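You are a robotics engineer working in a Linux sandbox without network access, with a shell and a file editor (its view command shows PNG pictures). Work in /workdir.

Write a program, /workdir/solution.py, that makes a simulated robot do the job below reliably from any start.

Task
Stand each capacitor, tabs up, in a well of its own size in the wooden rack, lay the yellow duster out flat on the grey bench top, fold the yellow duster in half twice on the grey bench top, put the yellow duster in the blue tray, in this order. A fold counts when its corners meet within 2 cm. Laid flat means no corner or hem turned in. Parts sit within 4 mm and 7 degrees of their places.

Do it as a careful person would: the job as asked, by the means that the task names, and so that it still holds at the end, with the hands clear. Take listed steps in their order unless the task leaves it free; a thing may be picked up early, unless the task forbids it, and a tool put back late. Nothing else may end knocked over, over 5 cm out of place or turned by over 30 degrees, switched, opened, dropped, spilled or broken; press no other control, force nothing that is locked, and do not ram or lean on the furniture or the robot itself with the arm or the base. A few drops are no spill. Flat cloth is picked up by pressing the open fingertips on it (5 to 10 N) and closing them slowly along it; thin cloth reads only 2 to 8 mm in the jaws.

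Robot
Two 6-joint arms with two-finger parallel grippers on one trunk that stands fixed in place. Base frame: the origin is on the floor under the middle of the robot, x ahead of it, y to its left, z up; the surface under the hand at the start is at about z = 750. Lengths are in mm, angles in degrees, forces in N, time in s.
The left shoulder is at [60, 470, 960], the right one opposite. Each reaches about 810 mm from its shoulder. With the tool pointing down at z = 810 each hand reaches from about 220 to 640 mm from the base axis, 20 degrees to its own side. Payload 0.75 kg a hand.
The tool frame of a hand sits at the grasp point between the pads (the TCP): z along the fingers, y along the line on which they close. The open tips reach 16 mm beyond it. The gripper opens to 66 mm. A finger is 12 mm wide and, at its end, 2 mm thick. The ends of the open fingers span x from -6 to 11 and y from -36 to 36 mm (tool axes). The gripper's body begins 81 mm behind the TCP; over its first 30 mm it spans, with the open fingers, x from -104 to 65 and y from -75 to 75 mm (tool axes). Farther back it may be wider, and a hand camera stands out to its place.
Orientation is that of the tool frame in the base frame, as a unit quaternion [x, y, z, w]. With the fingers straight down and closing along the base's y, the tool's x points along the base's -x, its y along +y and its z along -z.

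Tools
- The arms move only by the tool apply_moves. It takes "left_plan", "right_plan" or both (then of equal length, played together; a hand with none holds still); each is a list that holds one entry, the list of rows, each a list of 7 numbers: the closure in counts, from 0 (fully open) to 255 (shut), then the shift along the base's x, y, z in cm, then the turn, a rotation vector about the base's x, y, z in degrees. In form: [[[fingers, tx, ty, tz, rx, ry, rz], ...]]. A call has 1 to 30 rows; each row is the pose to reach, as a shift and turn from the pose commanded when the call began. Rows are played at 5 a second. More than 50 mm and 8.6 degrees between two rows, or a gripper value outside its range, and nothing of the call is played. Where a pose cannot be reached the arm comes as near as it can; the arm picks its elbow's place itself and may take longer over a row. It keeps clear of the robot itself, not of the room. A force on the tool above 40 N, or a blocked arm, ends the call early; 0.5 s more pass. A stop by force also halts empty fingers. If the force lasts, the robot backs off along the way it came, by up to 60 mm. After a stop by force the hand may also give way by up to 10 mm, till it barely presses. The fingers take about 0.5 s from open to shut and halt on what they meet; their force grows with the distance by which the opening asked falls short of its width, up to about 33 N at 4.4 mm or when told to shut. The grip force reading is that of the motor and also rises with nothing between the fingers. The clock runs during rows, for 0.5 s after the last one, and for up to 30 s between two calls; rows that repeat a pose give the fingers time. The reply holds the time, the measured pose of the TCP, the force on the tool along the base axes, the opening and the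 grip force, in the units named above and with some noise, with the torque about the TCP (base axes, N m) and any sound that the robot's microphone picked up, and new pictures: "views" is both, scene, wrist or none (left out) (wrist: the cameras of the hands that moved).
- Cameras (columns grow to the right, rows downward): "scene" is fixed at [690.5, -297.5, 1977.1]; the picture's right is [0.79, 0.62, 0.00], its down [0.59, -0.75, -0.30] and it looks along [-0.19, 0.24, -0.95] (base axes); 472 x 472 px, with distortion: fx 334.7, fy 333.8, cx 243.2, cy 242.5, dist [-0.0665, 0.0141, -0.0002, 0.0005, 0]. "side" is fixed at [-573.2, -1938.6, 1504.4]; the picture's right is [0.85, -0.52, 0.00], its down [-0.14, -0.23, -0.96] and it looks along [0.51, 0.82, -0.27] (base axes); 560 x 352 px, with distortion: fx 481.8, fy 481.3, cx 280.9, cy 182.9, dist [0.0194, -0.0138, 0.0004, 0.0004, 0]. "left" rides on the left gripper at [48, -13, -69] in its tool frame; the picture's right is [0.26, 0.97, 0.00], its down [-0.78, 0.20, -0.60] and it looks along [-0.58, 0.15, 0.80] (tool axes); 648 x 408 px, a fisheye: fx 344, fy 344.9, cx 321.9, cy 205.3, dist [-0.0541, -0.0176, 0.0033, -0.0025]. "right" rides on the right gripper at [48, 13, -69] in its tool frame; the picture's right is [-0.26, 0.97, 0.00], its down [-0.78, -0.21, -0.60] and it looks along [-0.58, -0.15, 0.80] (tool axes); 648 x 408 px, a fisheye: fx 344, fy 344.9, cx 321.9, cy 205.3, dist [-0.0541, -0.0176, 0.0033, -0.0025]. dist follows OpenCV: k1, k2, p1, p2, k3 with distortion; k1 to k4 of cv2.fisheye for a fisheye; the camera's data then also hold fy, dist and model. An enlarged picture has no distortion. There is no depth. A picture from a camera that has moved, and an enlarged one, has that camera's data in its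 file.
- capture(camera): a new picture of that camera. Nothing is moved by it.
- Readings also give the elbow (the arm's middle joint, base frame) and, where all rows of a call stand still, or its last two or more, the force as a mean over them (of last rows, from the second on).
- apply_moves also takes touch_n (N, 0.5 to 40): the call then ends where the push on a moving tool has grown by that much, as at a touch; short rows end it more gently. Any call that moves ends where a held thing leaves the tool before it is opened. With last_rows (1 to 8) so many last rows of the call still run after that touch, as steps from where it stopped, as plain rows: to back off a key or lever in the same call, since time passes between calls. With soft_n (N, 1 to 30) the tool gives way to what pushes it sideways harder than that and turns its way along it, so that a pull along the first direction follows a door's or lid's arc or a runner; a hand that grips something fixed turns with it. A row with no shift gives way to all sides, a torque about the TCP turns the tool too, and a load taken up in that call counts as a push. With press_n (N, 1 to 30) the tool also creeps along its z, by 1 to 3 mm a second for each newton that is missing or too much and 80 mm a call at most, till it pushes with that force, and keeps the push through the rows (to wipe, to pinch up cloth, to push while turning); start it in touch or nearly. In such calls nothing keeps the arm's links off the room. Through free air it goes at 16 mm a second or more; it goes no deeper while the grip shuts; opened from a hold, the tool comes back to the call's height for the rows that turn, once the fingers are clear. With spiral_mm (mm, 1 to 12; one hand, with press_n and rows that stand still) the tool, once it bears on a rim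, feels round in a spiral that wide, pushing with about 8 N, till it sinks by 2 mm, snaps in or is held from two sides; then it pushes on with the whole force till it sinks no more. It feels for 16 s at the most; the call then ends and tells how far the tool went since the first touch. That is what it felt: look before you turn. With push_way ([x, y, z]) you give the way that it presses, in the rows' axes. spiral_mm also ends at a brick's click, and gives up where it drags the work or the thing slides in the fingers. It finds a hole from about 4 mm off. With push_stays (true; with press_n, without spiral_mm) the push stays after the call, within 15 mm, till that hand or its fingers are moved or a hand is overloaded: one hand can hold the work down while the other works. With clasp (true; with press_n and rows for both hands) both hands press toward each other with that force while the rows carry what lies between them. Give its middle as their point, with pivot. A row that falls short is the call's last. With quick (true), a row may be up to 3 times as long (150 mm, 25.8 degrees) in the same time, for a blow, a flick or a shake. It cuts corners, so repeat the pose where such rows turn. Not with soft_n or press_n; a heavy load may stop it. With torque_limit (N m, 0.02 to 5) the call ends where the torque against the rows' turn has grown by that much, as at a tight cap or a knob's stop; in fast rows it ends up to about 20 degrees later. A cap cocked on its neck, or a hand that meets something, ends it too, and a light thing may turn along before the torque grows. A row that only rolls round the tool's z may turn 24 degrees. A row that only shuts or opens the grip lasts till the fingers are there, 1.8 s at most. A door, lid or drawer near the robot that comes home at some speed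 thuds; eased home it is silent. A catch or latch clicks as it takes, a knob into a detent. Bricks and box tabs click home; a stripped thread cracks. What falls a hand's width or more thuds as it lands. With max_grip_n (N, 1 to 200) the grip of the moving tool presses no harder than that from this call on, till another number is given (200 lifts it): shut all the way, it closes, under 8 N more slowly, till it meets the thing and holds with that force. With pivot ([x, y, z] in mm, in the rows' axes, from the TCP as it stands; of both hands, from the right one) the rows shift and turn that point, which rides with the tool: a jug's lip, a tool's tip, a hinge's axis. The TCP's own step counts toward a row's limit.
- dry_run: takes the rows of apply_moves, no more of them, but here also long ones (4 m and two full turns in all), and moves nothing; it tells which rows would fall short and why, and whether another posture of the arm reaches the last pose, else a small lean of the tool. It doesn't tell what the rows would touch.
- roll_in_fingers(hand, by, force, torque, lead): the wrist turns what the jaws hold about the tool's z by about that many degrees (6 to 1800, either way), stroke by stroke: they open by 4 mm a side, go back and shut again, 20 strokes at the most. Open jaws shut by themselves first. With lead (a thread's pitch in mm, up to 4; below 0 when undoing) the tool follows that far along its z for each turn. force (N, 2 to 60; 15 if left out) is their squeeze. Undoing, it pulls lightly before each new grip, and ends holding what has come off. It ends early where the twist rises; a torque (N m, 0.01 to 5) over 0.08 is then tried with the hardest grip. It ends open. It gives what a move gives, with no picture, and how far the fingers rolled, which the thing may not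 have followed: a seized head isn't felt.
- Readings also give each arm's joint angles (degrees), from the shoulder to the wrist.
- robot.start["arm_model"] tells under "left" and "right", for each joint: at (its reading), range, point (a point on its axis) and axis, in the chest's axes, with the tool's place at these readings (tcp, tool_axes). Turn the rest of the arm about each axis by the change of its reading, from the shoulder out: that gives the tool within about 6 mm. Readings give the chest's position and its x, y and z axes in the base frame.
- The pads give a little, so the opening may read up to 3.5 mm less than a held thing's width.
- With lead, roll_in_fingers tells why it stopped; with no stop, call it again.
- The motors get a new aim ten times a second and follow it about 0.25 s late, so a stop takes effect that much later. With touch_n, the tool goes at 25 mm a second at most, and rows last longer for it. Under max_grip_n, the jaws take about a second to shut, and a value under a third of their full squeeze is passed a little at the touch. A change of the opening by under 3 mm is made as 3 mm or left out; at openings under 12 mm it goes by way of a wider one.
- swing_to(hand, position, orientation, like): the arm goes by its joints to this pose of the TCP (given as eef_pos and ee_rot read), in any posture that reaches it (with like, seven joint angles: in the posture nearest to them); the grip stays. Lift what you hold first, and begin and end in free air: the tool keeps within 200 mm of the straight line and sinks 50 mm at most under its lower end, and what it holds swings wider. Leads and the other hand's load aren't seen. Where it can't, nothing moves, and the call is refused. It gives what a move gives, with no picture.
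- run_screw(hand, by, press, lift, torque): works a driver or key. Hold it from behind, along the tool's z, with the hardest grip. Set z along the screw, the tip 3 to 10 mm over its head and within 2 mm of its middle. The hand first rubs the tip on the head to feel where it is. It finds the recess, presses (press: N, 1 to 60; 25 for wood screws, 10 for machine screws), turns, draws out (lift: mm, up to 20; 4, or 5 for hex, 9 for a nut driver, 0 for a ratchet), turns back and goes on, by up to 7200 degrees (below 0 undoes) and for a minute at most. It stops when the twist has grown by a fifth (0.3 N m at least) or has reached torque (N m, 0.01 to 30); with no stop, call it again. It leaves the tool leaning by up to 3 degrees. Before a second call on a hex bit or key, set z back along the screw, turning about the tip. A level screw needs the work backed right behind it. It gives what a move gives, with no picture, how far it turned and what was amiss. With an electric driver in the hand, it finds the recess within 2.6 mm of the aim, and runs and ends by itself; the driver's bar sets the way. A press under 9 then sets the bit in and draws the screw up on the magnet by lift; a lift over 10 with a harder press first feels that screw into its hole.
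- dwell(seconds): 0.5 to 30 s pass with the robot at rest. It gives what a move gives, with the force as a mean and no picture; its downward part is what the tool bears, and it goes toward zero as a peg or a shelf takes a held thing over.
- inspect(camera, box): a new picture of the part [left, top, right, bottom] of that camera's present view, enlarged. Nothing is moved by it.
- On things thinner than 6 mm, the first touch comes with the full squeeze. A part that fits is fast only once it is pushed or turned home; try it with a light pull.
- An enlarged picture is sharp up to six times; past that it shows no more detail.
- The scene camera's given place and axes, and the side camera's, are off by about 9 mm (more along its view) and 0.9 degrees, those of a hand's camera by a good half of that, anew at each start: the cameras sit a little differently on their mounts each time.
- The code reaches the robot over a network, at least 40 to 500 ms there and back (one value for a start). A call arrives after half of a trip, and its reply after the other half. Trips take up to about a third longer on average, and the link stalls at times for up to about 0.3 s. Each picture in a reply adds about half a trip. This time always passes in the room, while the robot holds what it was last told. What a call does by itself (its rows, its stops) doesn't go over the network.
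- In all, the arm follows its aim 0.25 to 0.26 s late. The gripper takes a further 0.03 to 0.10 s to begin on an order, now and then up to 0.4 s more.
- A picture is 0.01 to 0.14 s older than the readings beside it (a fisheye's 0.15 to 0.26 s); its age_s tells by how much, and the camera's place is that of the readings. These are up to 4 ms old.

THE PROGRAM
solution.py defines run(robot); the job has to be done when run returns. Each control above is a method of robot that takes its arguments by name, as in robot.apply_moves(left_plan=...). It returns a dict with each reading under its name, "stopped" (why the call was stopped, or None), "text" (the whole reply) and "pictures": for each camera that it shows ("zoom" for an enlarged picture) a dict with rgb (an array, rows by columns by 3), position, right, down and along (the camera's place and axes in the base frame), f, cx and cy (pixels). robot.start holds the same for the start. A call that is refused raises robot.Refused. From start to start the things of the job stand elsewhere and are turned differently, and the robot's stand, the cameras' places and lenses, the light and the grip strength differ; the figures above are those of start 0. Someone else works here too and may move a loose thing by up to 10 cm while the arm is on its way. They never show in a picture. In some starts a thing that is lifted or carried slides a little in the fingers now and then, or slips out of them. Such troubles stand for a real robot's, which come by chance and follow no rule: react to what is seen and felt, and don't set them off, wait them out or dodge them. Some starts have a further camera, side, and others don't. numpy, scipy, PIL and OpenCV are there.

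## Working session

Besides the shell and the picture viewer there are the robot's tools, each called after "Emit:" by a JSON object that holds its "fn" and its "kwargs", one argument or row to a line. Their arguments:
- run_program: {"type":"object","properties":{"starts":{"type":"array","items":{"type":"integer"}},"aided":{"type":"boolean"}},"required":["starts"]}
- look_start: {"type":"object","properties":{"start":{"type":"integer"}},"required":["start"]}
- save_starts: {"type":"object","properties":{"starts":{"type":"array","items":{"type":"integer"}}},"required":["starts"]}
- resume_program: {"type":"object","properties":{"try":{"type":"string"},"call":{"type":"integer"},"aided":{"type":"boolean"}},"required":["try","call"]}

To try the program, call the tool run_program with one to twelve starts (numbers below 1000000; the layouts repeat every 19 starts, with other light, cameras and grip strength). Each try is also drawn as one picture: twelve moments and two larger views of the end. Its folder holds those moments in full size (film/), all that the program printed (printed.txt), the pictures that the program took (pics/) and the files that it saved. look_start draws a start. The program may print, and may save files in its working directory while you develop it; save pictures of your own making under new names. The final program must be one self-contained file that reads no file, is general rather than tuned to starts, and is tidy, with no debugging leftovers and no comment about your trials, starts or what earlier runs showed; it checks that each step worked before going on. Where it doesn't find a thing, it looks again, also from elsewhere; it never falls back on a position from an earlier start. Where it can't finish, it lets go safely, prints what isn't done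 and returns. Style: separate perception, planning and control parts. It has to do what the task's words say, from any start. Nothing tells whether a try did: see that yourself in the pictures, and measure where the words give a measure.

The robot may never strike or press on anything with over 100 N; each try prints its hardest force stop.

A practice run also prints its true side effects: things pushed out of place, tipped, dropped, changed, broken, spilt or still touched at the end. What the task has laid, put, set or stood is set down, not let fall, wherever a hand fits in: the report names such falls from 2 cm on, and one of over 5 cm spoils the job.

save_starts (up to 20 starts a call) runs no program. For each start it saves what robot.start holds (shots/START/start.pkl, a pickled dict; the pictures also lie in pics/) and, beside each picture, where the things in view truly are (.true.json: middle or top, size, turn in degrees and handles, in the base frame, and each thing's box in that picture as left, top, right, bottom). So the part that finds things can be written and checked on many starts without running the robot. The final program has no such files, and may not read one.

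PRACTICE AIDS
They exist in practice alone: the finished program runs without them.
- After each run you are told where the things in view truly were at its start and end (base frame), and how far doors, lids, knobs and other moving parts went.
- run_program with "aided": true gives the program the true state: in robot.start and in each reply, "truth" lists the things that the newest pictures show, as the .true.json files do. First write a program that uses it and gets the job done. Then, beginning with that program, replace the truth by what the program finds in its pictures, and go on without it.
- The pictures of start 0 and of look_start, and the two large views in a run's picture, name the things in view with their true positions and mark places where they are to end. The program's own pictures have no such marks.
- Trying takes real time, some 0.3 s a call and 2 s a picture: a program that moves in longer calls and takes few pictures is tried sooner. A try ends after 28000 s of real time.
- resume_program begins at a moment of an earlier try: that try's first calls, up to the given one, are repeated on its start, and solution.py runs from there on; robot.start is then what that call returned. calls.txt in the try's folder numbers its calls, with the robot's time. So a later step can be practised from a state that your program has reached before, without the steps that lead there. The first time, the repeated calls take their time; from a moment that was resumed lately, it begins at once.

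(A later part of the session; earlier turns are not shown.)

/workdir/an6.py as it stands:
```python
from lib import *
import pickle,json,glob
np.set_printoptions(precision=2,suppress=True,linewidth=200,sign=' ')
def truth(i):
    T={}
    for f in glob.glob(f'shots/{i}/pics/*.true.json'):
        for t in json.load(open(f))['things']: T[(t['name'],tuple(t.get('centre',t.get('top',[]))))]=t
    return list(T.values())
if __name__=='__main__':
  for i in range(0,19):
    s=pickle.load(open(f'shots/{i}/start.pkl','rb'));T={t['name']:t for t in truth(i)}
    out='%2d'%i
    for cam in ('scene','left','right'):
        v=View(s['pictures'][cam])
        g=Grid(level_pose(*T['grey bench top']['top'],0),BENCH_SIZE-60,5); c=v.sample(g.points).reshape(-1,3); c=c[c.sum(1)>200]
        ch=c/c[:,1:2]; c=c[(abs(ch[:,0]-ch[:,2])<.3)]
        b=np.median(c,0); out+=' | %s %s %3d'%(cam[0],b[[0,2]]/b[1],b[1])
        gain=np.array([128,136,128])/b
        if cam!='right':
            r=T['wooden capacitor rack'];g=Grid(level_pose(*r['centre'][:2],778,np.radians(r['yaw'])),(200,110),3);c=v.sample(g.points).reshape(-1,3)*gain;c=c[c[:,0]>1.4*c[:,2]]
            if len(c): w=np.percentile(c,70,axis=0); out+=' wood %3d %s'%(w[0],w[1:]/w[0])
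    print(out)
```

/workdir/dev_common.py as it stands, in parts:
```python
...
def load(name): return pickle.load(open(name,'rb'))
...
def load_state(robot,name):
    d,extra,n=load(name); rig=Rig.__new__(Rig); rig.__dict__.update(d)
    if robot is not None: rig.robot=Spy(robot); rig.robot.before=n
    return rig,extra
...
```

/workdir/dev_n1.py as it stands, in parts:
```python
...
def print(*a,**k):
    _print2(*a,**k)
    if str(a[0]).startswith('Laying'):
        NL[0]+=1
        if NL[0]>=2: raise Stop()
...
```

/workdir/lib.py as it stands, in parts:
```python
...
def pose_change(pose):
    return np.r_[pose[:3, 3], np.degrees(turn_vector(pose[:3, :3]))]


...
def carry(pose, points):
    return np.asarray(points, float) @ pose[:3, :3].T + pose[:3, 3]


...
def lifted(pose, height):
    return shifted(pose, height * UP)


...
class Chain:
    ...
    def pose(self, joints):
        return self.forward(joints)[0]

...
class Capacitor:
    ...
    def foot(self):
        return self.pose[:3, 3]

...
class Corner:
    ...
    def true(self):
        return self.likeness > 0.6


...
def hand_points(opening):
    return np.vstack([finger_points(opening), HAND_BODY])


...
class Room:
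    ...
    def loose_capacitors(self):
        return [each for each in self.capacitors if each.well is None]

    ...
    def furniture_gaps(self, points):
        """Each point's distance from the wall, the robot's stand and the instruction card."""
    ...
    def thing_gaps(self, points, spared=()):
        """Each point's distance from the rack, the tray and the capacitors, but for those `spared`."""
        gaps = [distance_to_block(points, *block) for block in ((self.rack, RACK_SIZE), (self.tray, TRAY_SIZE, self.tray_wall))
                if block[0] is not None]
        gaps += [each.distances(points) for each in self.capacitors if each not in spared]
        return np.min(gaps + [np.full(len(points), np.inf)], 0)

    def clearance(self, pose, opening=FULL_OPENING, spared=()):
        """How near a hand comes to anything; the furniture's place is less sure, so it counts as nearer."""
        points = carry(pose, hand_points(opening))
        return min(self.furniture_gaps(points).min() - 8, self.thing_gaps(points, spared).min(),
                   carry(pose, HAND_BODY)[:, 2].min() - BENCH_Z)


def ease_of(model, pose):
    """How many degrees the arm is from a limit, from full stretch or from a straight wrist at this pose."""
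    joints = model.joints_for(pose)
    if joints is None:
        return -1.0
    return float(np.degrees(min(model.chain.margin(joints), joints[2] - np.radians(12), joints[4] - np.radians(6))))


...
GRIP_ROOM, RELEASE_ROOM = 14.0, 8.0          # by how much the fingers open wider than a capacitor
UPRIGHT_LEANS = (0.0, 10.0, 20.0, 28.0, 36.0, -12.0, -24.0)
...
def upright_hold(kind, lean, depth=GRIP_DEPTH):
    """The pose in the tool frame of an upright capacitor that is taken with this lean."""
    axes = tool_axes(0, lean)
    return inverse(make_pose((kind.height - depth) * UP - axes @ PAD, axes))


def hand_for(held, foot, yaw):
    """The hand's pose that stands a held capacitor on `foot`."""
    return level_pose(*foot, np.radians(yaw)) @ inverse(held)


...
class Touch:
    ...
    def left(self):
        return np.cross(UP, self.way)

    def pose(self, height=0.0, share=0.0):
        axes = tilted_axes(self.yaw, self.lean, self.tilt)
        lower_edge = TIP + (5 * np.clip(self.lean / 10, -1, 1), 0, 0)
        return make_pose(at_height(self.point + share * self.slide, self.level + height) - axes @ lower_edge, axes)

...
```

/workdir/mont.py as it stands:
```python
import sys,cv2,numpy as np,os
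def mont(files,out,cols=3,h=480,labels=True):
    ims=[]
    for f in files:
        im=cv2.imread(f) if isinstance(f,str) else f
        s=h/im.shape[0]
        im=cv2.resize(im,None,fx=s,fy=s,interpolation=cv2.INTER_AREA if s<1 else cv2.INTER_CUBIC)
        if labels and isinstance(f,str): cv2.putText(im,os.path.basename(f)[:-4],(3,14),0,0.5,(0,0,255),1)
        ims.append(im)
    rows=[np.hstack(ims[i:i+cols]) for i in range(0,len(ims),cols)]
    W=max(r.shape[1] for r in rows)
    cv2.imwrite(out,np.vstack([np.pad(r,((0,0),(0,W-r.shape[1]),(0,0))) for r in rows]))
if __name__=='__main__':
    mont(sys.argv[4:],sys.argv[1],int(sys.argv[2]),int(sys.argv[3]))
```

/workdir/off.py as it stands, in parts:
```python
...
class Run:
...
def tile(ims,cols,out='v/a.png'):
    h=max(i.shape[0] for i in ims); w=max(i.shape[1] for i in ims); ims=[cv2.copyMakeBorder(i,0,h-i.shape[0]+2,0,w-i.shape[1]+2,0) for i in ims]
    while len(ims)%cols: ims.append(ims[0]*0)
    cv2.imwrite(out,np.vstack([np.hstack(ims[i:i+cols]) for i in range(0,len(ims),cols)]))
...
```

```bash
cd /workdir && cat src/g_planning.py
```

```text
# ======================================================================================================
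# Planning: what is in the way, and poses that keep clear of it
# ======================================================================================================

STAND_FRONT, STAND_TOP_Z = 178.0, 832.0      # the robot's own stand


def box_surface(low, high, spacing):
    axes = [np.linspace(a, b, int((b - a) / spacing) + 2) for a, b in zip(low, high)]
    points = np.stack(np.meshgrid(*axes), -1).reshape(-1, 3)
    return points[np.any(np.isclose(points, low) | np.isclose(points, high), 1)]


def finger_points(opening):
    """Points on the two fingers, in the tool frame."""
    depth, across, face, side = (part.ravel() for part in np.meshgrid(
        [16, 8, 0, -10, -20, -32, -45, -60], np.linspace(-1, 1, 5), [0, 1], [-1, 1]))
    width, thickness = np.interp(depth, (-45, 16), (23, 7)), np.interp(depth, (-45, 16), (18, 3))
    return np.stack([2 + across * width, side * (opening / 2 + face * thickness), depth], 1)


HAND_BODY = np.vstack([box_surface(low, high, 18) for low, high in (
    ((-26, -76, -110), (26, 76, -64)), ((28, -34, -100), (68, 34, -55)),
    ((-116, -25, -140), (-60, 25, -84)), ((-42, -42, -225), (42, 42, -110)))])


def hand_points(opening):
    return np.vstack([finger_points(opening), HAND_BODY])


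def distance_to_block(points, top, size, wall=np.inf):
    """From a block that stands on the bench, or from its walls; `top` is the pose of the middle of its upper face."""
    local = carry(inverse(top), points)
    across = outside(np.abs(local[:, :2]) - size[:2] / 2)
    return outside(np.c_[np.maximum(across, -wall - across), local[:, 2]])


@dataclass
class Room:
    """What is known of the things on the bench."""
    bench: np.ndarray = None
    card: np.ndarray = None
    tray: np.ndarray = None
    rack: np.ndarray = None
    capacitors: list = field(default_factory=list)
    tray_wall: float = np.inf                # the tray counts as solid unless a hand is meant to go into it

    @property
    def wall(self):
        return self.bench[1, 3] + BENCH_SIZE[1] / 2 + WALL_GAP

    def well_floor(self, well):
        return carry(self.rack, WELLS[well][1]) - WELL_DEPTH * UP

    def free_wells(self, kind):
        """The wells of this size that no capacitor fills or covers."""
        return [well for well, (size, _) in enumerate(WELLS) if size == kind and all(
            each.distances(self.well_floor(well)[None] + (WELL_DEPTH + 15) * UP)[0] > kind.radius + 2 for each in self.capacitors)]

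    def all_seated(self):
        return sum(each.well is not None for each in self.capacitors) == len(WELLS)

    def loose_capacitors(self):
        return [each for each in self.capacitors if each.well is None]

    def place_rack(self, pose):
        self.rack = pose
        for each in self.capacitors:
            if each.well is not None:
                each.pose = make_pose(self.well_floor(each.well))

    def with_open_tray(self):
        return replace(self, tray_wall=10.0)

    def in_tray(self, points, margin=0.0):
        return within(carry(inverse(self.tray), points), TRAY_SIZE, -margin)

    def over_rack(self, points):
        return within(carry(inverse(self.rack), points), RACK_SIZE)

    def open_bench(self, points):
        """Which points lie on the bench, but not under the rack or the card."""
        return (within(carry(inverse(self.bench), points), BENCH_SIZE, 5) & (self.furniture_gaps(points) > WALL_GAP - 5)
                & ~within(carry(inverse(self.rack), points), RACK_SIZE, 5))

    def furniture_gaps(self, points):
        """Each point's distance from the wall, the robot's stand and the instruction card."""
        gaps = np.minimum(self.wall - points[:, 1], outside(np.c_[points[:, 0] - STAND_FRONT, points[:, 2] - STAND_TOP_Z]))
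        if self.card is not None:
            local = carry(inverse(self.card), points)
            front = local @ unit((-CARD_SIZE[2], 0, CARD_RIDGE))
            gaps = np.minimum(gaps, outside(np.c_[front, np.abs(local[:, 1]) - CARD_SIZE[1] / 2]))
        return gaps

    def thing_gaps(self, points, spared=()):
        """Each point's distance from the rack, the tray and the capacitors, but for those `spared`."""
        gaps = [distance_to_block(points, *block) for block in ((self.rack, RACK_SIZE), (self.tray, TRAY_SIZE, self.tray_wall))
                if block[0] is not None]
        gaps += [each.distances(points) for each in self.capacitors if each not in spared]
        return np.min(gaps + [np.full(len(points), np.inf)], 0)

    def clearance(self, pose, opening=FULL_OPENING, spared=()):
        """How near a hand comes to anything; the furniture's place is less sure, so it counts as nearer."""
        points = carry(pose, hand_points(opening))
        return min(self.furniture_gaps(points).min() - 8, self.thing_gaps(points, spared).min(),
                   carry(pose, HAND_BODY)[:, 2].min() - BENCH_Z)


def ease_of(model, pose):
    """How many degrees the arm is from a limit, from full stretch or from a straight wrist at this pose."""
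    joints = model.joints_for(pose)
    if joints is None:
        return -1.0
    return float(np.degrees(min(model.chain.margin(joints), joints[2] - np.radians(12), joints[4] - np.radians(6))))


def viewing_pose(model, target, axes, distance, ahead=14.0):
    """The pose from which the hand's camera sees `target` so many degrees ahead of the fingers' direction."""
    way = np.array([-np.sin(np.radians(ahead)), 0.0, np.cos(np.radians(ahead))])
    return make_pose(target - axes @ (model.seat[:3, 3] * (1, 0, 1) + distance * way), axes)


# Yaw, lean, roll, the camera's distance, and how far ahead of the fingers the rack appears.
SURVEY_STAGES = (
    ('left', ((-25, -3, 0, 420, 42), (0, -5, 0, 420, 42), (30, -3, 0, 420, 42), (65, 10, 0, 390, 38))),
    ('left', ((35, 25, 10, 290, 14), (30, 5, -22, 270, 14), (0, 3, 0, 270, 14), (-30, 5, 18, 270, 14), (-15, 28, 0, 290, 14),
              (5, 12, 0, 290, 30))),
    ('right', ((65, 25, 0, 470, 30), (85, 10, 0, 480, 42), (45, 22, 22, 480, 36), (70, 32, -20, 560, 34),
               (100, 22, 15, 600, 44), (60, 18, 25, 640, 48), (80, 38, 0, 600, 28), (78, 12, -12, 700, 52))))
SURVEY_FLOOR_Z = 895.0


def survey_poses(room, model, ways):
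    """Varied poses from which a hand's camera sees the rack."""
    poses = []
    for yaw, lean, roll, distance, ahead in ways:
        for more in itertools.product((0, 40, 80, 120), (0, 10, 20), (0, 20)):
            pose = viewing_pose(model, room.rack[:3, 3], tool_axes(yaw + more[2], lean + more[1], roll), distance + more[0], ahead)
            pose = lifted(pose, max(0.0, SURVEY_FLOOR_Z - pose[2, 3]))
            if ease_of(model, pose) > 8 and room.clearance(pose) > 30:
                poses.append(pose)
                break
    return poses


def resting_pose(side):
    return make_pose((260, 500, 1040) if side == 'left' else (280, -440, 1020), tool_axes())


def arm_solids(model, joints):
    """Point sets whose hulls hold the arm."""
    _, _, (_, shoulder, elbow, _, wrist, _) = model.chain.forward(joints)
    ball = 42 * unit(box_surface((-1, -1, -1), (1, 1, 1), 1.5))
    tool = model.tool(joints)
    return [np.vstack([shoulder + ball, elbow + ball]), np.vstack([elbow + ball, wrist + ball]),
            carry(tool, HAND_BODY), carry(tool, finger_points(FULL_OPENING))]


def hidden_by_fingers(view, tool, opening):
    """Mask of what the hand's own fingers, and the lens's rim, hide in its camera's picture."""
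    pixels = np.stack(np.meshgrid(*map(np.arange, view.size)), -1)
    hidden = np.linalg.norm(pixels - view.centre, axis=-1) > (318 if view.model == 'fisheye' else np.inf)
    for side in (-1, 1):
        outline_of_finger = [(x, side * (opening / 2 + y), z) for z, xs, ys in ((17.5, (-5, 9), (-0.5, 4)), (-50, (-23, 27), (4, 34)))
                             for x in xs for y in ys]
        hidden |= view.covered_by(carry(tool, outline_of_finger))
    return hidden


GRIP_DEPTH = 14.0                            # of the pads, below a capacitor's lid
GRIP_ROOM, RELEASE_ROOM = 14.0, 8.0          # by how much the fingers open wider than a capacitor
UPRIGHT_LEANS = (0.0, 10.0, 20.0, 28.0, 36.0, -12.0, -24.0)
RIGHTING_LEANS = (52.0, -46.0, 60.0, -53.0)  # with which a hand that took a capacitor off its side stands it up


def upright_hold(kind, lean, depth=GRIP_DEPTH):
    """The pose in the tool frame of an upright capacitor that is taken with this lean."""
    axes = tool_axes(0, lean)
    return inverse(make_pose((kind.height - depth) * UP - axes @ PAD, axes))


def hand_for(held, foot, yaw):
    """The hand's pose that stands a held capacitor on `foot`."""
    return level_pose(*foot, np.radians(yaw)) @ inverse(held)


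def best_yaw(room, model, capacitor, held, foot, room_to_open):
    """The merit and the yaw of the best way to come down on `foot` with this hold; the yaw is None if there is no way."""
    best, opening = (-np.inf, None), 2 * capacitor.kind.radius + room_to_open
    natural = np.degrees(bearing(foot - model.chain.shoulder)) / 2
    for yaw in sorted(np.arange(-120.0, 121.0, 10.0), key=lambda yaw: abs(yaw - natural)):
        pose, detour = hand_for(held, foot, yaw), 0.06 * abs(yaw - natural)
        if 9.0 - detour <= best[0]:
            break
        gap = min(room.clearance(lifted(pose, height), opening, (capacitor,)) for height in (0, 20, 45))
        if gap > 1.5:
            ease = min(ease_of(model, lifted(pose, height)) for height in (-5, 110))
            merit = min(gap, 9.0) - detour - 0.3 * max(0.0, 20 - ease)
            if ease > 4 and merit > best[0]:
                best = (merit, yaw)
    return best


def plan_transfer(room, model, capacitor, well):
    """Merit, lean and yaw for taking a capacitor such that it can be stood in this well; None if there is no way."""
    plans = []
    for lean in UPRIGHT_LEANS:
        held = upright_hold(capacitor.kind, lean)
        first, yaw = best_yaw(room, model, capacitor, held, capacitor.foot, GRIP_ROOM)
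        second, _ = best_yaw(room, model, capacitor, held, room.well_floor(well), RELEASE_ROOM)
        if np.isfinite(first + second):
            plans.append((first + second - 0.1 * abs(lean), lean, yaw))
            if plans[-1][0] > 14:
                break
    return max(plans, default=None)


def next_transfer(room, model):
    """The capacitor to take next, its well, and the lean and yaw of the grip; those near the rack go first."""
    best = None
    for capacitor in sorted(room.loose_capacitors(), key=lambda each: flat_distance(each.foot, room.rack[:3, 3])):
        for well in room.free_wells(capacitor.kind):
            plan = plan_transfer(room, model, capacitor, well) if capacitor.upright else None
            if plan is not None:
                if best is None or plan[0] > best[0]:
                    best = (plan[0], capacitor, well, *plan[1:])
                break
        if best is not None and best[0] > 11:
            break
    return None if best is None else best[1:]


def free_spots(room, capacitor, near):
    """Places on the bench where a capacitor can stand with room round it, the nearest first."""
    front = room.bench[0, 3] - BENCH_SIZE[0] / 2
    spots = at_height(np.array(list(itertools.product(np.arange(front + 45, 560, 20), np.arange(280, room.wall - 90, 20)))), BENCH_Z)
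    spots = spots[np.minimum(room.thing_gaps(spots + 20 * UP, (capacitor,)), room.furniture_gaps(spots)) > capacitor.kind.radius + 25]
    return spots[np.argsort(flat_distance(spots, near))]


def swing_route(room, model, start, end, spared=()):
    """Poses that lead up from `start`, by evenly turning joints to above `end`, and down to it; None if there is no such way."""
    for height in (910.0, 950.0, 990.0):
        tops = [lifted(pose, max(0.0, height - pose[2, 3])) for pose in (start, end)]
        if min(ease_of(model, pose) for pose in tops) > 3:
            route = [model.tool(joints) for joints in np.linspace(*map(model.joints_for, tops), 14)]
            if all(pose[2, 3] > 900 and room.clearance(pose, 50.0, spared) > 1 for pose in route):
                return route + [end]
    return None


def can_come_down(room, model, capacitor, pose):
    opening = 2 * capacitor.kind.radius + GRIP_ROOM
    return (min(ease_of(model, lifted(pose, height)) for height in (0, 140)) > 4
            and min(room.clearance(lifted(pose, height), opening, (capacitor,)) for height in (0, 20, 45, 80)) > 1.5)


def lying_grips(room, model, capacitor, leans, depth):
    """The holds and the hand's poses with which a lying capacitor can be taken, this share of its height from the lid."""
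    for lean in leans:
        held = upright_hold(capacitor.kind, lean, depth * capacitor.kind.height)
        grip = capacitor.pose @ level_pose(0, 0, 0, np.pi * (lean < 0)) @ inverse(held)
        if can_come_down(room, model, capacitor, grip):
            yield held, grip


def upright_grips(room, model, capacitor):
    for lean in UPRIGHT_LEANS + (44.0, -36.0):
        held = upright_hold(capacitor.kind, lean)
        _, yaw = best_yaw(room, model, capacitor, held, capacitor.foot, GRIP_ROOM)
        if yaw is not None:
            yield held, hand_for(held, capacitor.foot, yaw)


def ways_to_shift(room, model, capacitor):
    """The hand's poses at the grip and at the release that stand a capacitor on a free spot, or else lay it there.

    Which end bears the tabs is sure only on the bench, so one that lies on the rack is laid on the bench first.
    """
    kind, spots = capacitor.kind, free_spots(room, capacitor, np.array([340.0, room.wall - 240]))[:40:4]
    if capacitor.upright or capacitor.foot[2] < RACK_TOP_Z:
        grips = upright_grips(room, model, capacitor) if capacitor.upright else lying_grips(room, model, capacitor, RIGHTING_LEANS, 0.35)
        for (held, grip), foot in itertools.product(grips, spots):
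            _, yaw = best_yaw(room, model, capacitor, held, foot, RELEASE_ROOM)
            if yaw is not None:
                yield grip, hand_for(held, foot - 3 * UP, yaw)
    grips = () if capacitor.upright else lying_grips(room, model, capacitor, (90, -90, 72, -72, 108, -108, 56, -50, 128, -126), 0.5)
    for (_, grip), spot, tabs in itertools.product(grips, spots, np.radians([180, -135, 135, -90, 90, 0])):
        laid = Capacitor(kind, lying_pose(spot + kind.radius * UP, tabs, kind))
        then = replace(room, capacitors=[each for each in room.capacitors if each is not capacitor])
        release = laid.pose @ inverse(capacitor.pose) @ grip
        if (then.thing_gaps(laid.hull()).min() > 15 and can_come_down(then, model, laid, release)
                and any(lying_grips(then, model, laid, RIGHTING_LEANS, 0.35))):
            yield grip, release


def next_shift(room, model):
    """A capacitor that cannot go to its well as it is, the hand's pose at the grip, and its route from there; or None."""
    for capacitor in sorted(room.loose_capacitors(), key=lambda each: (each.upright, -each.foot[2])):
        for grip, release in ways_to_shift(room, model, capacitor):
            route = swing_route(room, model, grip, release, (capacitor,))
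            if route is not None and swing_route(room, model, resting_pose('left'), grip) is not None:
                return capacitor, grip, route
    return None


def scouting_poses(room, model, shift):
    """Poses from which the left hand's camera sees its half of the bench, and the rack from several sides."""
    poses, front = [], room.bench[0, 3] - BENCH_SIZE[0] / 2
    places = [((front + 25, room.wall - back), 0, -10) for back in (490, 330, 170)]
    places += [(room.rack[:2, 3] + offset, yaw, 0) for offset, yaw in (((-60, 90), -10), ((20, -10), 0), ((-70, -110), 15))]
    for place, yaw, lean in places:
        for back, more in ((0, 0), (40, 5), (80, 10), (120, 20), (170, 30)):
            x, y = np.asarray(place) + shift[:2] - (back, 0)
            pose = make_pose((max(x, 250), min(y, room.wall - 130), 985.0), tool_axes(yaw, lean + more))
            if ease_of(model, pose) > 8 and room.clearance(pose) > 25:
                poses.append(pose)
                break
    return poses


def least_gap(room, start, end, points, spared):
    """How near these points of the tool frame come to anything on the straight way between two poses."""
    count = int(np.linalg.norm(end[:3, 3] - start[:3, 3]) / 15) + 5
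    swept = np.vstack([carry(blend(start, end, share), points) for share in np.linspace(0, 1, count)])
    return min(room.thing_gaps(swept, spared).min(), room.furniture_gaps(swept).min() + 6)


def route_over(room, start, end, points, spared=(), floor=0.0):
    """Poses that lead up from `start`, across as low as is safe but not under `floor`, and down to `end`."""
    for height in max(min(start[2, 3], end[2, 3]), floor) + np.arange(0.0, 200.0, 12.0):
        first, second = (lifted(pose, max(0.0, height - pose[2, 3])) for pose in (start, end))
        if least_gap(room, first, second, points, spared) > 14:
            break
    return [first, second, end]
```

```bash
cd /workdir && cat src/k_racking.py
```

```text
# ======================================================================================================
# The job: the capacitors
# ======================================================================================================

TRAVEL_Z = 875.0                             # an empty hand at this height passes over everything that stands


def travel(rig, room, arm, pose):
    """Takes an empty hand to a pose, over the things on the bench."""
    rig.go(arm, *route_over(room, arm.pose, pose, hand_points(FULL_OPENING), floor=TRAVEL_Z))


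def track_rack(room, view, hidden):
    """Corrects the rack's pose from a picture; tells whether that shows it about where it was."""
    sighting = fit_rack(view, room.rack, level=True, hidden=hidden | hidden_by_capacitors(room.capacitors, view))
    if sighting is None or not sighting.sure:
        return False
    change = pose_change(inverse(room.rack) @ sighting.pose)[[0, 1, 5]]
    x, y, yaw = np.linalg.solve(sighting.information + np.diag([4.0, 4.0, 20.0]), sighting.information @ change)
    room.place_rack(room.rack @ level_pose(x, y, 0, np.radians(yaw)))
    return True


def scene_tiles(rig, room):
    """Enlarged pictures of the bench's left half from the scene camera, with their masks."""
    front = room.bench[0, 3] - BENCH_SIZE[0] / 2
    views = [rig.overview(circle(185, 16)[0] + (front + ahead, room.wall - back, BENCH_Z + 40))
             for ahead, back in itertools.product((110, 350), (150, 390))]
    return [(view, hidden_by_arms(rig, view)) for view in views]


def scout(rig, room, turn_number):
    """Looks for the rack and all capacitors anew; each turn looks from somewhat other places."""
    arm, pictures = rig.left, []
    arm.closure = 0.0
    for pose in scouting_poses(room, arm.model, 35 * min(turn_number, 1) * heading(2.4 * turn_number)):
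        travel(rig, room, arm, pose)
        pictures.append(hand_view(rig, arm))
    travel(rig, room, arm, resting_pose('left'))
    follow_furniture(rig, room, rig.overview())
    room.capacitors = list_capacitors(room, pictures + scene_tiles(rig, room))


def sight_standing(rig, arm, capacitor):
    """Looks at a capacitor from just above it; gives its foot, or None if it isn't there."""
    view, hidden = hand_view(rig, arm)
    found = CapacitorSearch([(view, hidden)]).standing(make_pose(capacitor.foot), (110, 110), (capacitor.kind,), step=1.0)
    near = [each for score, each in found if score > 0.3 and flat_distance(each.foot, capacitor.foot) < 8]
    return fit_standing(view, near[0], hidden) if near else None


def holds(arm, kind):
    return -4.5 < arm.opening - 2 * kind.radius < 2.5 and arm.grip_force > 8


def take_capacitor(rig, room, capacitor, lean, yaw):
    """Grips an upright capacitor; gives the hold."""
    arm, kind = rig.left, capacitor.kind
    held = upright_hold(kind, lean)
    arm.closure = closure_for(2 * kind.radius + GRIP_ROOM)
    travel(rig, room, arm, lifted(hand_for(held, capacitor.foot, yaw), 48))
    foot = sight_standing(rig, arm, capacitor)
    if foot is None:
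        raise Trouble(f'the {kind.name} capacitor is not where it was')
    capacitor.pose = make_pose(foot)
    grip = hand_for(held, foot, yaw)
    rig.go(arm, lifted(grip, 30), grip, speed=80)
    rig.settle(arm, grip, tolerance=2.0, tries=2)
    rig.grip({arm: 0.0}, rows=4)
    if not holds(arm, kind):
        raise Trouble(f'the fingers missed the {kind.name} capacitor')
    arm.friction.expect_new_load()
    view, hidden = hand_view(rig, arm)
    held = shifted(held, (inverse(arm.pose) @ make_pose(foot) - held)[:3, 3] * (1, 0, 1))
    return Hold(kind, held, view.placed(arm.model.seat), hidden)


def carry_capacitor(rig, room, capacitor, hold, foot, yaw):
    """Carries a capacitor till its foot is there, and looks; tells if it has stayed fast, and if the rack is in its place."""
    arm = rig.left
    points = np.vstack([hand_points(arm.opening), Capacitor(hold.kind, hold.pose).hull(4)])
    rig.go(arm, *route_over(room, arm.pose, hand_for(hold.pose, foot, yaw), points, (capacitor,)), speed=120)
    view, hidden = hand_view(rig, arm)
    if not holds(arm, hold.kind):
        raise Trouble(f'the {hold.kind.name} capacitor has slipped out')
    slide = hold.update(view.placed(arm.model.seat))
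    capacitor.pose = arm.pose @ hold.pose
    return slide < 2, track_rack(room, view, hidden)


def let_go(rig, capacitor):
    arm = rig.left
    rig.grip({arm: 2 * capacitor.kind.radius + RELEASE_ROOM}, rows=2)
    arm.friction.expect_new_load()
    rig.go(arm, lifted(arm.pose, 50), speed=100, free=False)


def stand_in_well(rig, room, capacitor, hold, well):
    """Lowers a held capacitor into a well; if it meets the rim, it is lifted and aimed anew."""
    arm, misses, rack_sought = rig.left, 0, False
    for _ in range(12):
        _, yaw = best_yaw(room, arm.model, capacitor, hold.pose, room.well_floor(well), RELEASE_ROOM)
        if yaw is None:
            raise Trouble(f'there is no way into the {hold.kind.name} well')

        def over_rim(height):
            aside = (misses > 1) * 1.5 * heading(2.4 * misses)
            return hand_for(hold.pose, room.well_floor(well) + aside + (WELL_DEPTH + height) * UP, yaw)

        fast, rack_seen = carry_capacitor(rig, room, capacitor, hold, room.well_floor(well) + (WELL_DEPTH + 20) * UP, yaw)
        if not rack_seen and not rack_sought:
            carry_capacitor(rig, room, capacitor, hold, np.array([300.0, room.wall - 200, TRAVEL_Z]), yaw)
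            rack_from_above(rig, room)
            rack_sought = True
        elif fast:
            rig.go(arm, over_rim(4), speed=50)
            rig.settle(arm, over_rim(4), tolerance=1.3, tries=3)
            rig.go(arm, over_rim(-7), speed=20, free=False)
            if (arm.pose @ hold.pose)[2, 3] < RACK_TOP_Z - 3.5:
                rig.go(arm, over_rim(-WELL_DEPTH - 1.5), speed=30, free=False)
                if (arm.pose @ hold.pose)[2, 3] < RACK_TOP_Z - WELL_DEPTH + 5:
                    capacitor.well, capacitor.pose = well, make_pose(room.well_floor(well))
                    return let_go(rig, capacitor)
            rig.go(arm, over_rim(20), speed=50, free=False)
            misses, rack_sought = misses + 1, False
    raise Trouble(f'the {hold.kind.name} capacitor does not go into its well')


def set_capacitor_down(rig, room, capacitor, hold):
    """Stands a held capacitor on the nearest free part of the bench."""
    arm = rig.left
    for foot in free_spots(room, capacitor, arm.position):
        _, yaw = best_yaw(room, arm.model, capacitor, hold.pose, foot, RELEASE_ROOM)
        if yaw is not None:
            carry_capacitor(rig, room, capacitor, hold, foot + 20 * UP, yaw)
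            rig.go(arm, hand_for(hold.pose, foot + 6 * UP, yaw), speed=50)
            rig.go(arm, hand_for(hold.pose, foot - 1.5 * UP, yaw), speed=20, free=False)
            capacitor.pose = make_pose(foot)
            return let_go(rig, capacitor)


def back_off(rig, arm):
    """Takes an empty hand straight up, clear of the things on the bench."""
    rig.grip({arm: min(FULL_OPENING, arm.opening + RELEASE_ROOM)})
    rig.go(arm, lifted(arm.pose, max(0.0, TRAVEL_Z - arm.position[2])), speed=80, free=False)


def move_capacitor(rig, room, capacitor, well, lean, yaw):
    """Takes one capacitor to its well; if that fails, the hand ends empty and clear, and the trouble is passed on."""
    arm, hold = rig.left, None
    try:
        hold = take_capacitor(rig, room, capacitor, lean, yaw)
        stand_in_well(rig, room, capacitor, hold, well)
    except Trouble:
        if hold is not None and holds(arm, hold.kind):
            set_capacitor_down(rig, room, capacitor, hold)
        back_off(rig, arm)
        raise


def shift_capacitor(rig, room, capacitor, grip, route):
    """Takes a capacitor that has fallen over, or stands awkwardly, to a free spot on the bench."""
    arm = rig.left

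    def swing(pose):
        rig.go(arm, *(swing_route(room, arm.model, arm.pose, pose) or route_over(room, arm.pose, pose, hand_points(arm.opening))), spin=50)

    arm.closure = closure_for(2 * capacitor.kind.radius + GRIP_ROOM)
    swing(resting_pose('left'))
    swing(lifted(grip, 50))
    try:
        rig.go(arm, grip, speed=60, free=False)
        rig.grip({arm: 0.0}, rows=4)
        if not holds(arm, capacitor.kind):
            raise Trouble(f'the fingers missed the {capacitor.kind.name} capacitor')
        rig.go(arm, *route[:-1], lifted(route[-1], 15), speed=120, spin=45, free=False)
        rig.go(arm, route[-1], speed=25, free=False)
        let_go(rig, capacitor)
    finally:
        back_off(rig, arm)
        swing(resting_pose('left'))


def rack_capacitors(rig, room, views):
    """Stands all capacitors in their wells, and sees that they are there."""
    arm = rig.left
    pictures = [(view, hidden_by_fingers(view, view.pose @ inverse(arm.model.seat), FULL_OPENING)) for view in views]
    room.capacitors = list_capacitors(room, pictures + scene_tiles(rig, room))
    for turn_number in range(14):
        try:
            if len(room.capacitors) == len(WELLS) or turn_number % 2:     # one that isn't seen might be knocked over
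                while (transfer := next_transfer(room, arm.model)) is not None:
                    move_capacitor(rig, room, *transfer)
                if (shift := next_shift(room, arm.model)) is not None:
                    shift_capacitor(rig, room, *shift)
        except Trouble as trouble:
            print(f'Looking again: {trouble}.')
        scout(rig, room, turn_number)
        if room.all_seated():
            return
    raise Trouble('not all capacitors are in their wells')
```

```bash
cd /workdir && cat > an90.py <<'E'
from off import *
import lib
for s in (15,12):
    rig,E=load_state(None,f'runs/118_start{s}/end.pkl'); room=E['room']; m=rig.left.model
    print(s,'wall',room.wall,'card',pose_change(room.card).round(),'rack',pose_change(room.rack).round())
    for c in room.loose_capacitors():
        print(c.kind.name,c.foot.round(),c.upright,c.pose[:3,2].round(2))
        if c.kind.name=='blue':
          for lean in UPRIGHT_LEANS+(44.,-36.):
            held=upright_hold(c.kind,lean); out=[]
            for yaw in np.arange(-120,121,10.):
                p=hand_for(held,c.foot,yaw); op=2*c.kind.radius+GRIP_ROOM
                pts=carry(p,hand_points(op))
                g=min(room.clearance(lifted(p,h),op,(c,)) for h in (0,20,45)); e=min(ease_of(m,lifted(p,h)) for h in (-5,110))
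                out.append((min(g,e),int(yaw),round(g),round(e),round((room.wall-pts[:,1]).min()),round(room.furniture_gaps(pts).min()),round(room.thing_gaps(pts,(c,)).min())))
            print(lean,[o[1:] for o in sorted(out)[-3:]])
E
python3 an90.py; sed -n 1,62p src/a_head.py | grep -n "WALL\|CARD\|RACK\|Kind(" ; grep -h "true\|leaflet" /dev/null; python3 - <<'E'
import json
for s in (15,12):
    d=json.load(open(f'/workdir/shots/{s}/pics/000_scene.true.json'))
    d=d if isinstance(d,list) else d.get('things',d)
    print([ (x.get('name'),x.get('centre'),x.get('size')) for x in d if 'leaf' in str(x.get('name'))])
E
```

```text
15 wall 640.0 card [ 645.  374.  750.    0.    0.    3.] rack [535. 409. 778.  -0.  -0. -92.]
blue [ 545.  604.  750.] True [ 0.  0.  1.]
0.0 [(-100, -43, 28, -35, -35, 62), (-80, -43, 28, -35, -35, 61), (-90, -38, 28, -30, -30, 61)]
10.0 [(20, -49, 33, -41, -41, 46), (0, -48, 33, -40, -40, 51), (30, -45, 33, -37, -37, 42)]
20.0 [(20, -44, 24, -36, -36, 46), (40, -42, 28, -34, -34, 32), (30, -39, 26, -31, -31, 38)]
28.0 [(30, -33, 15, -25, -25, 37), (90, -33, 28, -25, -25, 7), (40, -30, 20, -22, -22, 26)]
36.0 [(80, -17, 30, -9, -9, 2), (100, -17, 24, -9, -9, 3), (90, -13, 27, -5, -5, -2)]
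-12.0 [(-100, -29, 31, -21, -21, 31), (-80, -29, 28, -21, -21, 32), (-90, -23, 29, -15, -15, 30)]
-24.0 [(-100, -12, 31, -4, -4, 4), (-80, -12, 26, -4, -4, 6), (-90, -7, 29, 1, 1, 2)]
44.0 [(60, -3, 34, 5, 5, 4), (70, 0, 31, 8, 8, 12), (80, 1, 28, 11, 11, 1)]
-36.0 [(-50, -7, 11, 2, 1, 12), (-120, -3, 31, 5, 5, 11), (-60, -3, 15, 5, 5, -1)]
12 wall 640.0 card [ 694.  288.  750.    0.    0.    7.] rack [534. 357. 778.   0.   0. -84.]
black [ 338.  400.  750.] True [ 0.  0.  1.]
blue [ 516.  598.  750.] True [ 0.  0.  1.]
0.0 [(-100, -37, 33, -29, -29, 71), (-80, -37, 33, -29, -29, 66), (-90, -32, 33, -24, -24, 66)]
10.0 [(20, -43, 36, -35, -35, 79), (0, -42, 36, -34, -34, 81), (30, -39, 36, -31, -31, 73)]
20.0 [(20, -38, 20, -30, -30, 78), (40, -36, 25, -28, -28, 63), (30, -33, 22, -25, -25, 70)]
28.0 [(30, -27, 11, -19, -19, 69), (90, -27, 33, -19, -19, 42), (40, -24, 17, -16, -16, 59)]
36.0 [(80, -11, 34, -3, -3, 35), (100, -11, 28, -3, -3, 32), (90, -7, 31, 1, 1, 29)]
-12.0 [(-100, -23, 35, -15, -15, 47), (-80, -23, 33, -15, -15, 36), (-90, -17, 34, -9, -9, 36)]
-24.0 [(-100, -6, 35, 2, 2, 32), (-80, -6, 31, 2, 2, 5), (-90, -1, 33, 7, 7, 9)]
44.0 [(80, 9, 32, 17, 17, 27), (100, 9, 25, 17, 17, 21), (90, 13, 29, 21, 21, 17)]
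-36.0 [(-90, 6, 31, 26, 26, 6), (-110, 7, 36, 15, 15, 18), (-100, 12, 34, 20, 20, 17)]
silver [ 544.  282.  796.] False [-0.44  0.9   0.  ]
20:WALL_GAP = 15.0                              # between the bench's left edge and the wall
21:RACK_SIZE = np.array([230.0, 130.0, 28.0])
22:RACK_TOP_Z = BENCH_Z + RACK_SIZE[2]
28:CARD_SIZE = np.array([193.0, 420.0, 265.0])  # the instruction card, which stands like a tent
29:CARD_RIDGE = 135.0                           # behind its front foot
51:KINDS = (Kind('blue', 12.5, 55.0, 10.2, -87.5), Kind('white', 15.0, 62.0, 12.7, -33.5),
52:         Kind('silver', 17.5, 70.0, 15.2, 24.5), Kind('black', 20.0, 76.7, 20.0, 86.5))
[('leaflet', [731.0, 383.0, 883.0], [420.0, 193.0, 265.0])]
[]
```

```bash
cd /workdir && python3 - <<'E'
from off import *
r=Run('118_start12','end'); ims=[]
for c in (155,166,168,170):
    f=r.bycall[max(k for k in r.bycall if k<=c)]; print(f); ims.append(cv2.imread(f))
tile(ims,2)
E
```

```text
runs/118_start12/pics/184_left.png
runs/118_start12/pics/195_left.png
runs/118_start12/pics/197_left.png
runs/118_start12/pics/199_left.png
```

View /workdir/v/a.png

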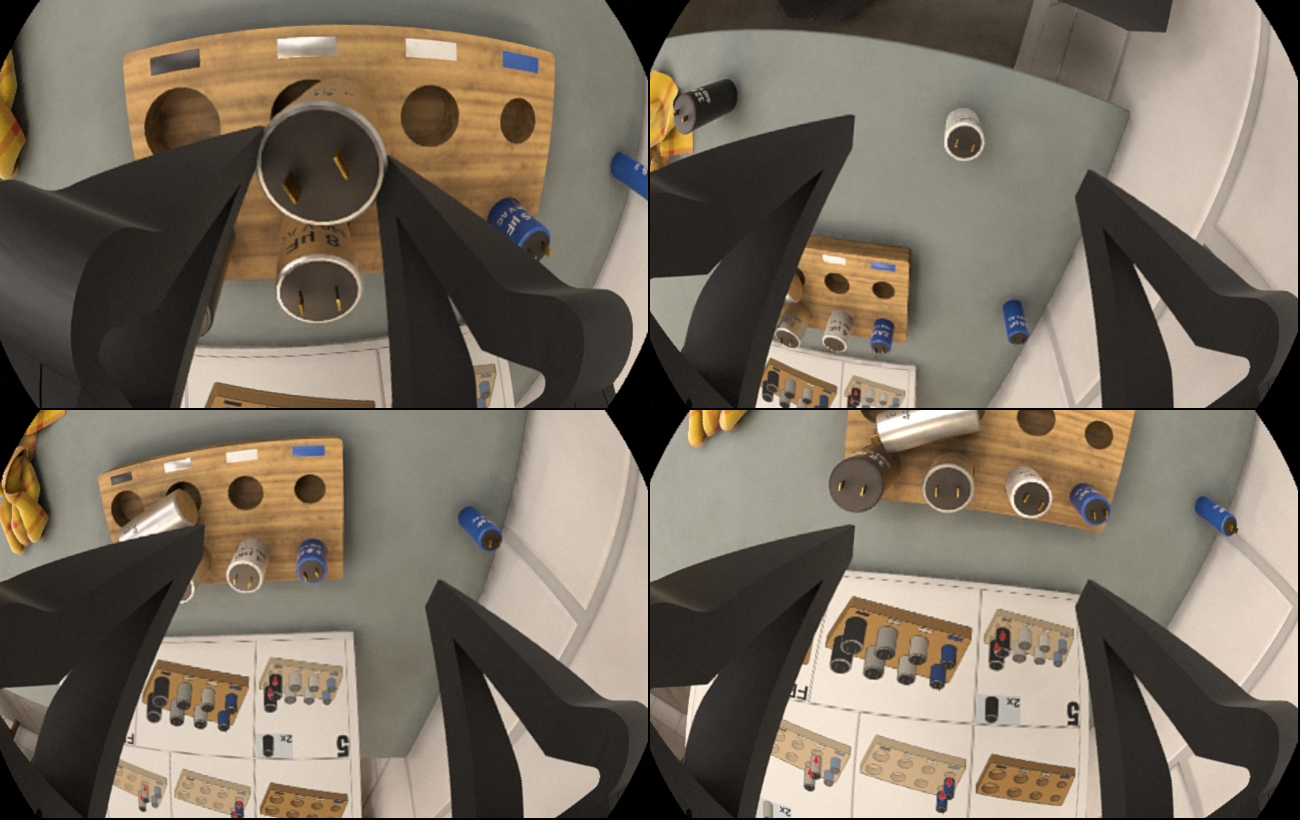

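```bash
cd /workdir && grep -n "bench" src/c_perception.py src/j_survey.py | head -30; sed -n '/^def fit_bench/,/^def [a-z_]*(/p;/^def find_bench/,/^def [a-z_]*(/p' src/c_perception.py; sed -n '/^def survey/,$p' src/j_survey.py; python3 - <<'E'
from off import *
import glob
for f in sorted(glob.glob('runs/1[01][38]_start*/surveyed.pkl')):
    rig,E=load_state(None,f); T=E['T']; r=E['room']
    b=carry(T,np.array([600. if r.bench[0,3]>575 else 550,115,750]))
    print(f.split('/')[1],r.bench[:2,3],'true',b[:2].round(),'wall true at x=500',carry(T,np.array([500,652.,750]))[1].round(), r.wall)
E
grep -h "carry_capacitor" runs/1[01][38]_start*/log.txt | grep -v "slide \[ *0. *0. *0.\]" | cut -c1-110 | sed 's/  */ /g'
```

```text
src/c_perception.py:6:GREY = 128.0                                  # pictures are balanced to show the bench at this level
src/c_perception.py:11:def bench_colour(view, former=None):
src/c_perception.py:12:    """The colour in which this picture shows the bench top, or `former` if it shows too little of it."""
src/c_perception.py:40:def bench_grey(rgb):
src/c_perception.py:196:    """The pose of the rack's top from its edges, or None; with `level` it only shifts and turns on the bench."""
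src/c_perception.py:227:def find_bench(view):
src/c_perception.py:228:    """The pose of the bench top's middle."""
src/c_perception.py:230:    colours, grey = smooth(view.rgb, 0.7), bench_grey(smooth(view.rgb, 0.7))
src/c_perception.py:262:def find_card(view, bench):
src/c_perception.py:266:    grey = bench_grey(smooth(view.rgb, 0.7))
src/c_perception.py:278:    best = np.r_[bench[:2, 3] + (100, 150), 0.0]
src/j_survey.py:23:    room.bench = find_bench(scene)
src/j_survey.py:24:    room.card = find_card(scene, room.bench)
def find_bench(view):
    """The pose of the bench top's middle."""
    points, _, outwards = outline(box_corners(BENCH_SIZE), 10, 10)
    colours, grey = smooth(view.rgb, 0.7), bench_grey(smooth(view.rgb, 0.7))
    shifts = at_height(np.array(list(itertools.product(np.arange(420, 700, 3.0), np.arange(0, 230, 3.0)))), BENCH_Z)
    inner, outer = (shifts[:, None] + points + side * outwards for side in (-5, 5))
    contrast = ramp(np.linalg.norm(view.sample(inner, colours) - view.sample(outer, colours), axis=-1), 4, 45)
    return make_pose(shifts[np.argmax((contrast * view.sample(inner, grey) * view.shows(outer)).sum(1))])


def find_tray(view, guess, span, turns):
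def survey(rig):
    """Finds the fixed things and calibrates the robot; gives the room and the left hand's views of it."""
    room = Room()
    for _ in range(3):
        try:
            return room, calibrate_on_rack(rig, room)
        except Trouble as trouble:
            print(f'Looking round again: {trouble}.')
    raise Trouble('the robot could not be calibrated on the rack')
103_start1 [ 603.  108.] true [ 611.  117.] wall true at x=500 653.0 643.0
103_start10 [ 540.  108.] true [ 548.  118.] wall true at x=500 655.0 643.0
103_start14 [ 585.  114.] true [ 596.  122.] wall true at x=500 657.0 649.0
103_start16 [ 555.  120.] true [ 550.  124.] wall true at x=500 660.0 655.0
103_start3 [ 588.  120.] true [ 596.  124.] wall true at x=500 660.0 655.0
103_start5 [ 597.  102.] true [ 604.  113.] wall true at x=500 650.0 637.0
118_start0 [ 591.  111.] true [ 604.  120.] wall true at x=500 657.0 646.0
118_start11 [ 561.  108.] true [ 554.  118.] wall true at x=500 655.0 643.0
118_start12 [ 594.  105.] true [ 601.  114.] wall true at x=500 652.0 640.0
118_start13 [ 591.  102.] true [ 602.  112.] wall true at x=500 649.0 637.0
118_start15 [ 597.  105.] true [ 605.  115.] wall true at x=500 653.0 640.0
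118_start17 [ 555.  108.] true [ 549.  118.] wall true at x=500 655.0 643.0
118_start2 [ 552.  111.] true [ 546.  120.] wall true at x=500 657.0 646.0
118_start4 [ 591.  105.] true [ 603.  112.] wall true at x=500 650.0 640.0
118_start6 [ 594.  102.] true [ 602.  110.] wall true at x=500 648.0 637.0
118_start7 [ 594.  105.] true [ 603.  115.] wall true at x=500 652.0 640.0
118_start8 [ 543.  102.] true [ 553.  114.] wall true at x=500 652.0 637.0
118_start9 [ 594.  108.] true [ 599.  117.] wall true at x=500 654.0 643.0
 carry_capacitor TROUBLE stopped in row 6 (left hand): the held thing left the tool; the commanded pose is no
 carry_capacitor call 122 t 241.6 blue slide [-0.4 -0.3 0. ] (np.True_, True) rack [ 535.88 348.2 ] -84.8 o
 carry_capacitor call 155 t 288.9 silver slide [ -6.91 -16.67 5. ] (np.False_, True) rack [ 534.19 356.63
 carry_capacitor TROUBLE stopped in row 4 (left hand): the held thing left the tool; the commanded pose is no
 carry_capacitor call 101 t 162.8 silver slide [-2.96 0.12 3. ] (np.False_, True) rack [ 622.99 363.72] -
 carry_capacitor call 103 t 165.3 silver slide [-2.96 0.12 3. ] (np.True_, True) rack [ 622.91 363.57] -7
 carry_capacitor call 109 t 174.6 silver slide [-3.94 0.2 4. ] (np.True_, True) rack [ 623.24 363.1 ] -7
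 carry_capacitor call 117 t 186.1 silver slide [-4.93 0.29 5. ] (np.True_, True) rack [ 623.11 363.43] -7
 carry_capacitor call 125 t 198.0 silver slide [-4.93 0.29 5. ] (np.True_, True) rack [ 623.23 363.54] -7
 carry_capacitor call 132 t 208.4 silver slide [-8.37 0.91 8. ] (np.False_, True) rack [ 623.3 363.75] -
 carry_capacitor call 134 t 210.8 silver slide [-8.37 0.91 8. ] (np.True_, True) rack [ 623.11 363.67] -7
 carry_capacitor call 140 t 219.7 silver slide [-12.76 1.89 12. ] (np.False_, True) rack [ 623.11 363.63
 carry_capacitor call 142 t 222.4 silver slide [-12.9 2.27 12. ] (np.True_, True) rack [ 623.21 363.81]
 carry_capacitor call 150 t 233.8 silver slide [-11.42 1.81 11. ] (np.True_, True) rack [ 623.77 363.77]
 carry_capacitor call 156 t 242.8 silver slide [-15.19 2.6 14. ] (np.False_, True) rack [ 623.58 363.7 
 carry_capacitor call 158 t 246.9 silver slide [-12.9 2.27 12. ] (np.False_, True) rack [ 625.46 365.28
 carry_capacitor call 210 t 335.4 blue slide [-1.1 -1.2 0. ] (np.True_, True) rack [ 587.77 374.62] -111.3 
 carry_capacitor call 214 t 340.4 blue slide [-0.38 -1.09 -1. ] (np.True_, False) rack [ 588.1 375.28] -11
 carry_capacitor call 71 t 111.1 white slide [ 0. -1.5 0. ] (np.True_, True) rack [ 607.06 345.16] -64.9 o
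 carry_capacitor call 100 t 166.8 silver slide [ 0.06 -2.63 0. ] (np.False_, True) rack [ 607.51 345.32] -
 carry_capacitor call 102 t 169.4 silver slide [-0.85 -3.04 1. ] (np.True_, True) rack [ 608.12 344.72] -6
 carry_capacitor call 110 t 181.7 silver slide [-0.92 -2.65 1. ] (np.True_, True) rack [ 607.28 345.35] -6
```

```bash
cd /workdir && python3 - <<'E'
from off import *
ims=[]
for f in ('118_start7/z0694_low','118_start7/z0699_grip_ridge'):
    ims.append(f'runs/{f}.png')
for s in (0,9,17): ims+=[f for f in sorted(glob.glob(f'runs/118_start{s}/z*')) if 'low' in f or 'grip' in f]
print(ims)
ims=ims[0::2]+ims[1::2]
tile([cv2.resize(cv2.imread(f),(330,330),interpolation=cv2.INTER_AREA) for f in ims],5)
r=Run('118_start4'); im=cv2.imread('start0/pics/000_side.png'); print(im.shape)
E
```

```text
['runs/118_start7/z0694_low.png', 'runs/118_start7/z0699_grip_ridge.png', 'runs/118_start0/z0379_low.png', 'runs/118_start0/z0384_grip_ridge.png', 'runs/118_start0/z0545_low.png', 'runs/118_start0/z0550_grip_ridge.png', 'runs/118_start9/z0574_low.png', 'runs/118_start9/z0579_grip_ridge.png', 'runs/118_start17/z0568_low.png', 'runs/118_start17/z0573_grip_ridge.png']
(352, 560, 3)
```

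View /workdir/v/a.png

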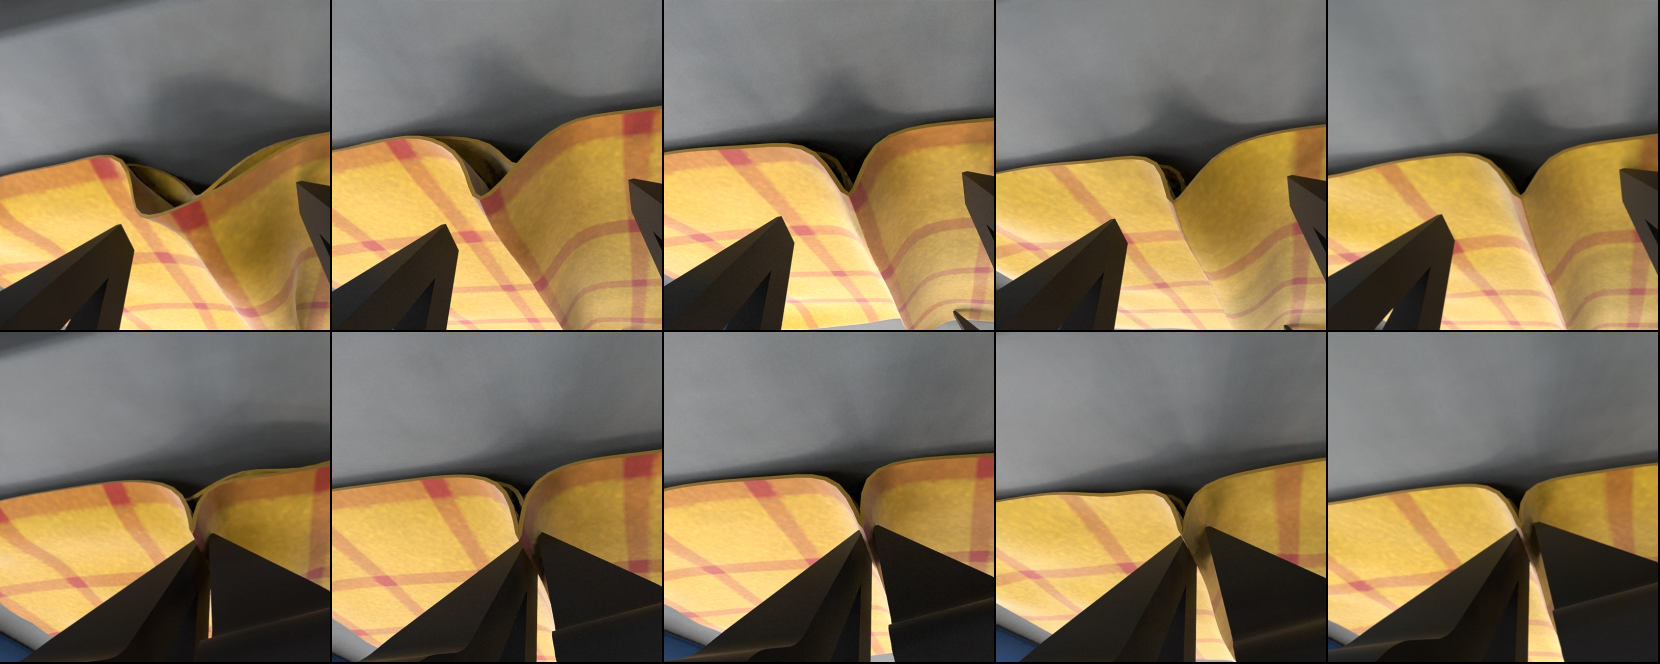

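```bash
cd /workdir && ls shots/{2,8,10,11,16,17,18}/pics/*side.png 2>/dev/null; python3 - <<'E'
from off import *
ims=[]
for s in (8,17,2,11):
    f=f'shots/{s}/pics/000_side.png'
    import os
    if os.path.exists(f): ims.append(cv2.resize(cv2.imread(f),None,fx=1.3,fy=1.3))
ims=ims[:2]
for s,c in ((8,329),(17,516)):
    r=Run(f'118_start{s}'); ims.append(cv2.imread(r.bycall[max(k for k in r.bycall if k<c)]))
tile(ims,2)
E
```

```text
shots/10/pics/000_side.png
shots/11/pics/000_side.png
shots/16/pics/000_side.png
shots/17/pics/000_side.png
shots/18/pics/000_side.png
shots/2/pics/000_side.png
shots/8/pics/000_side.png
```

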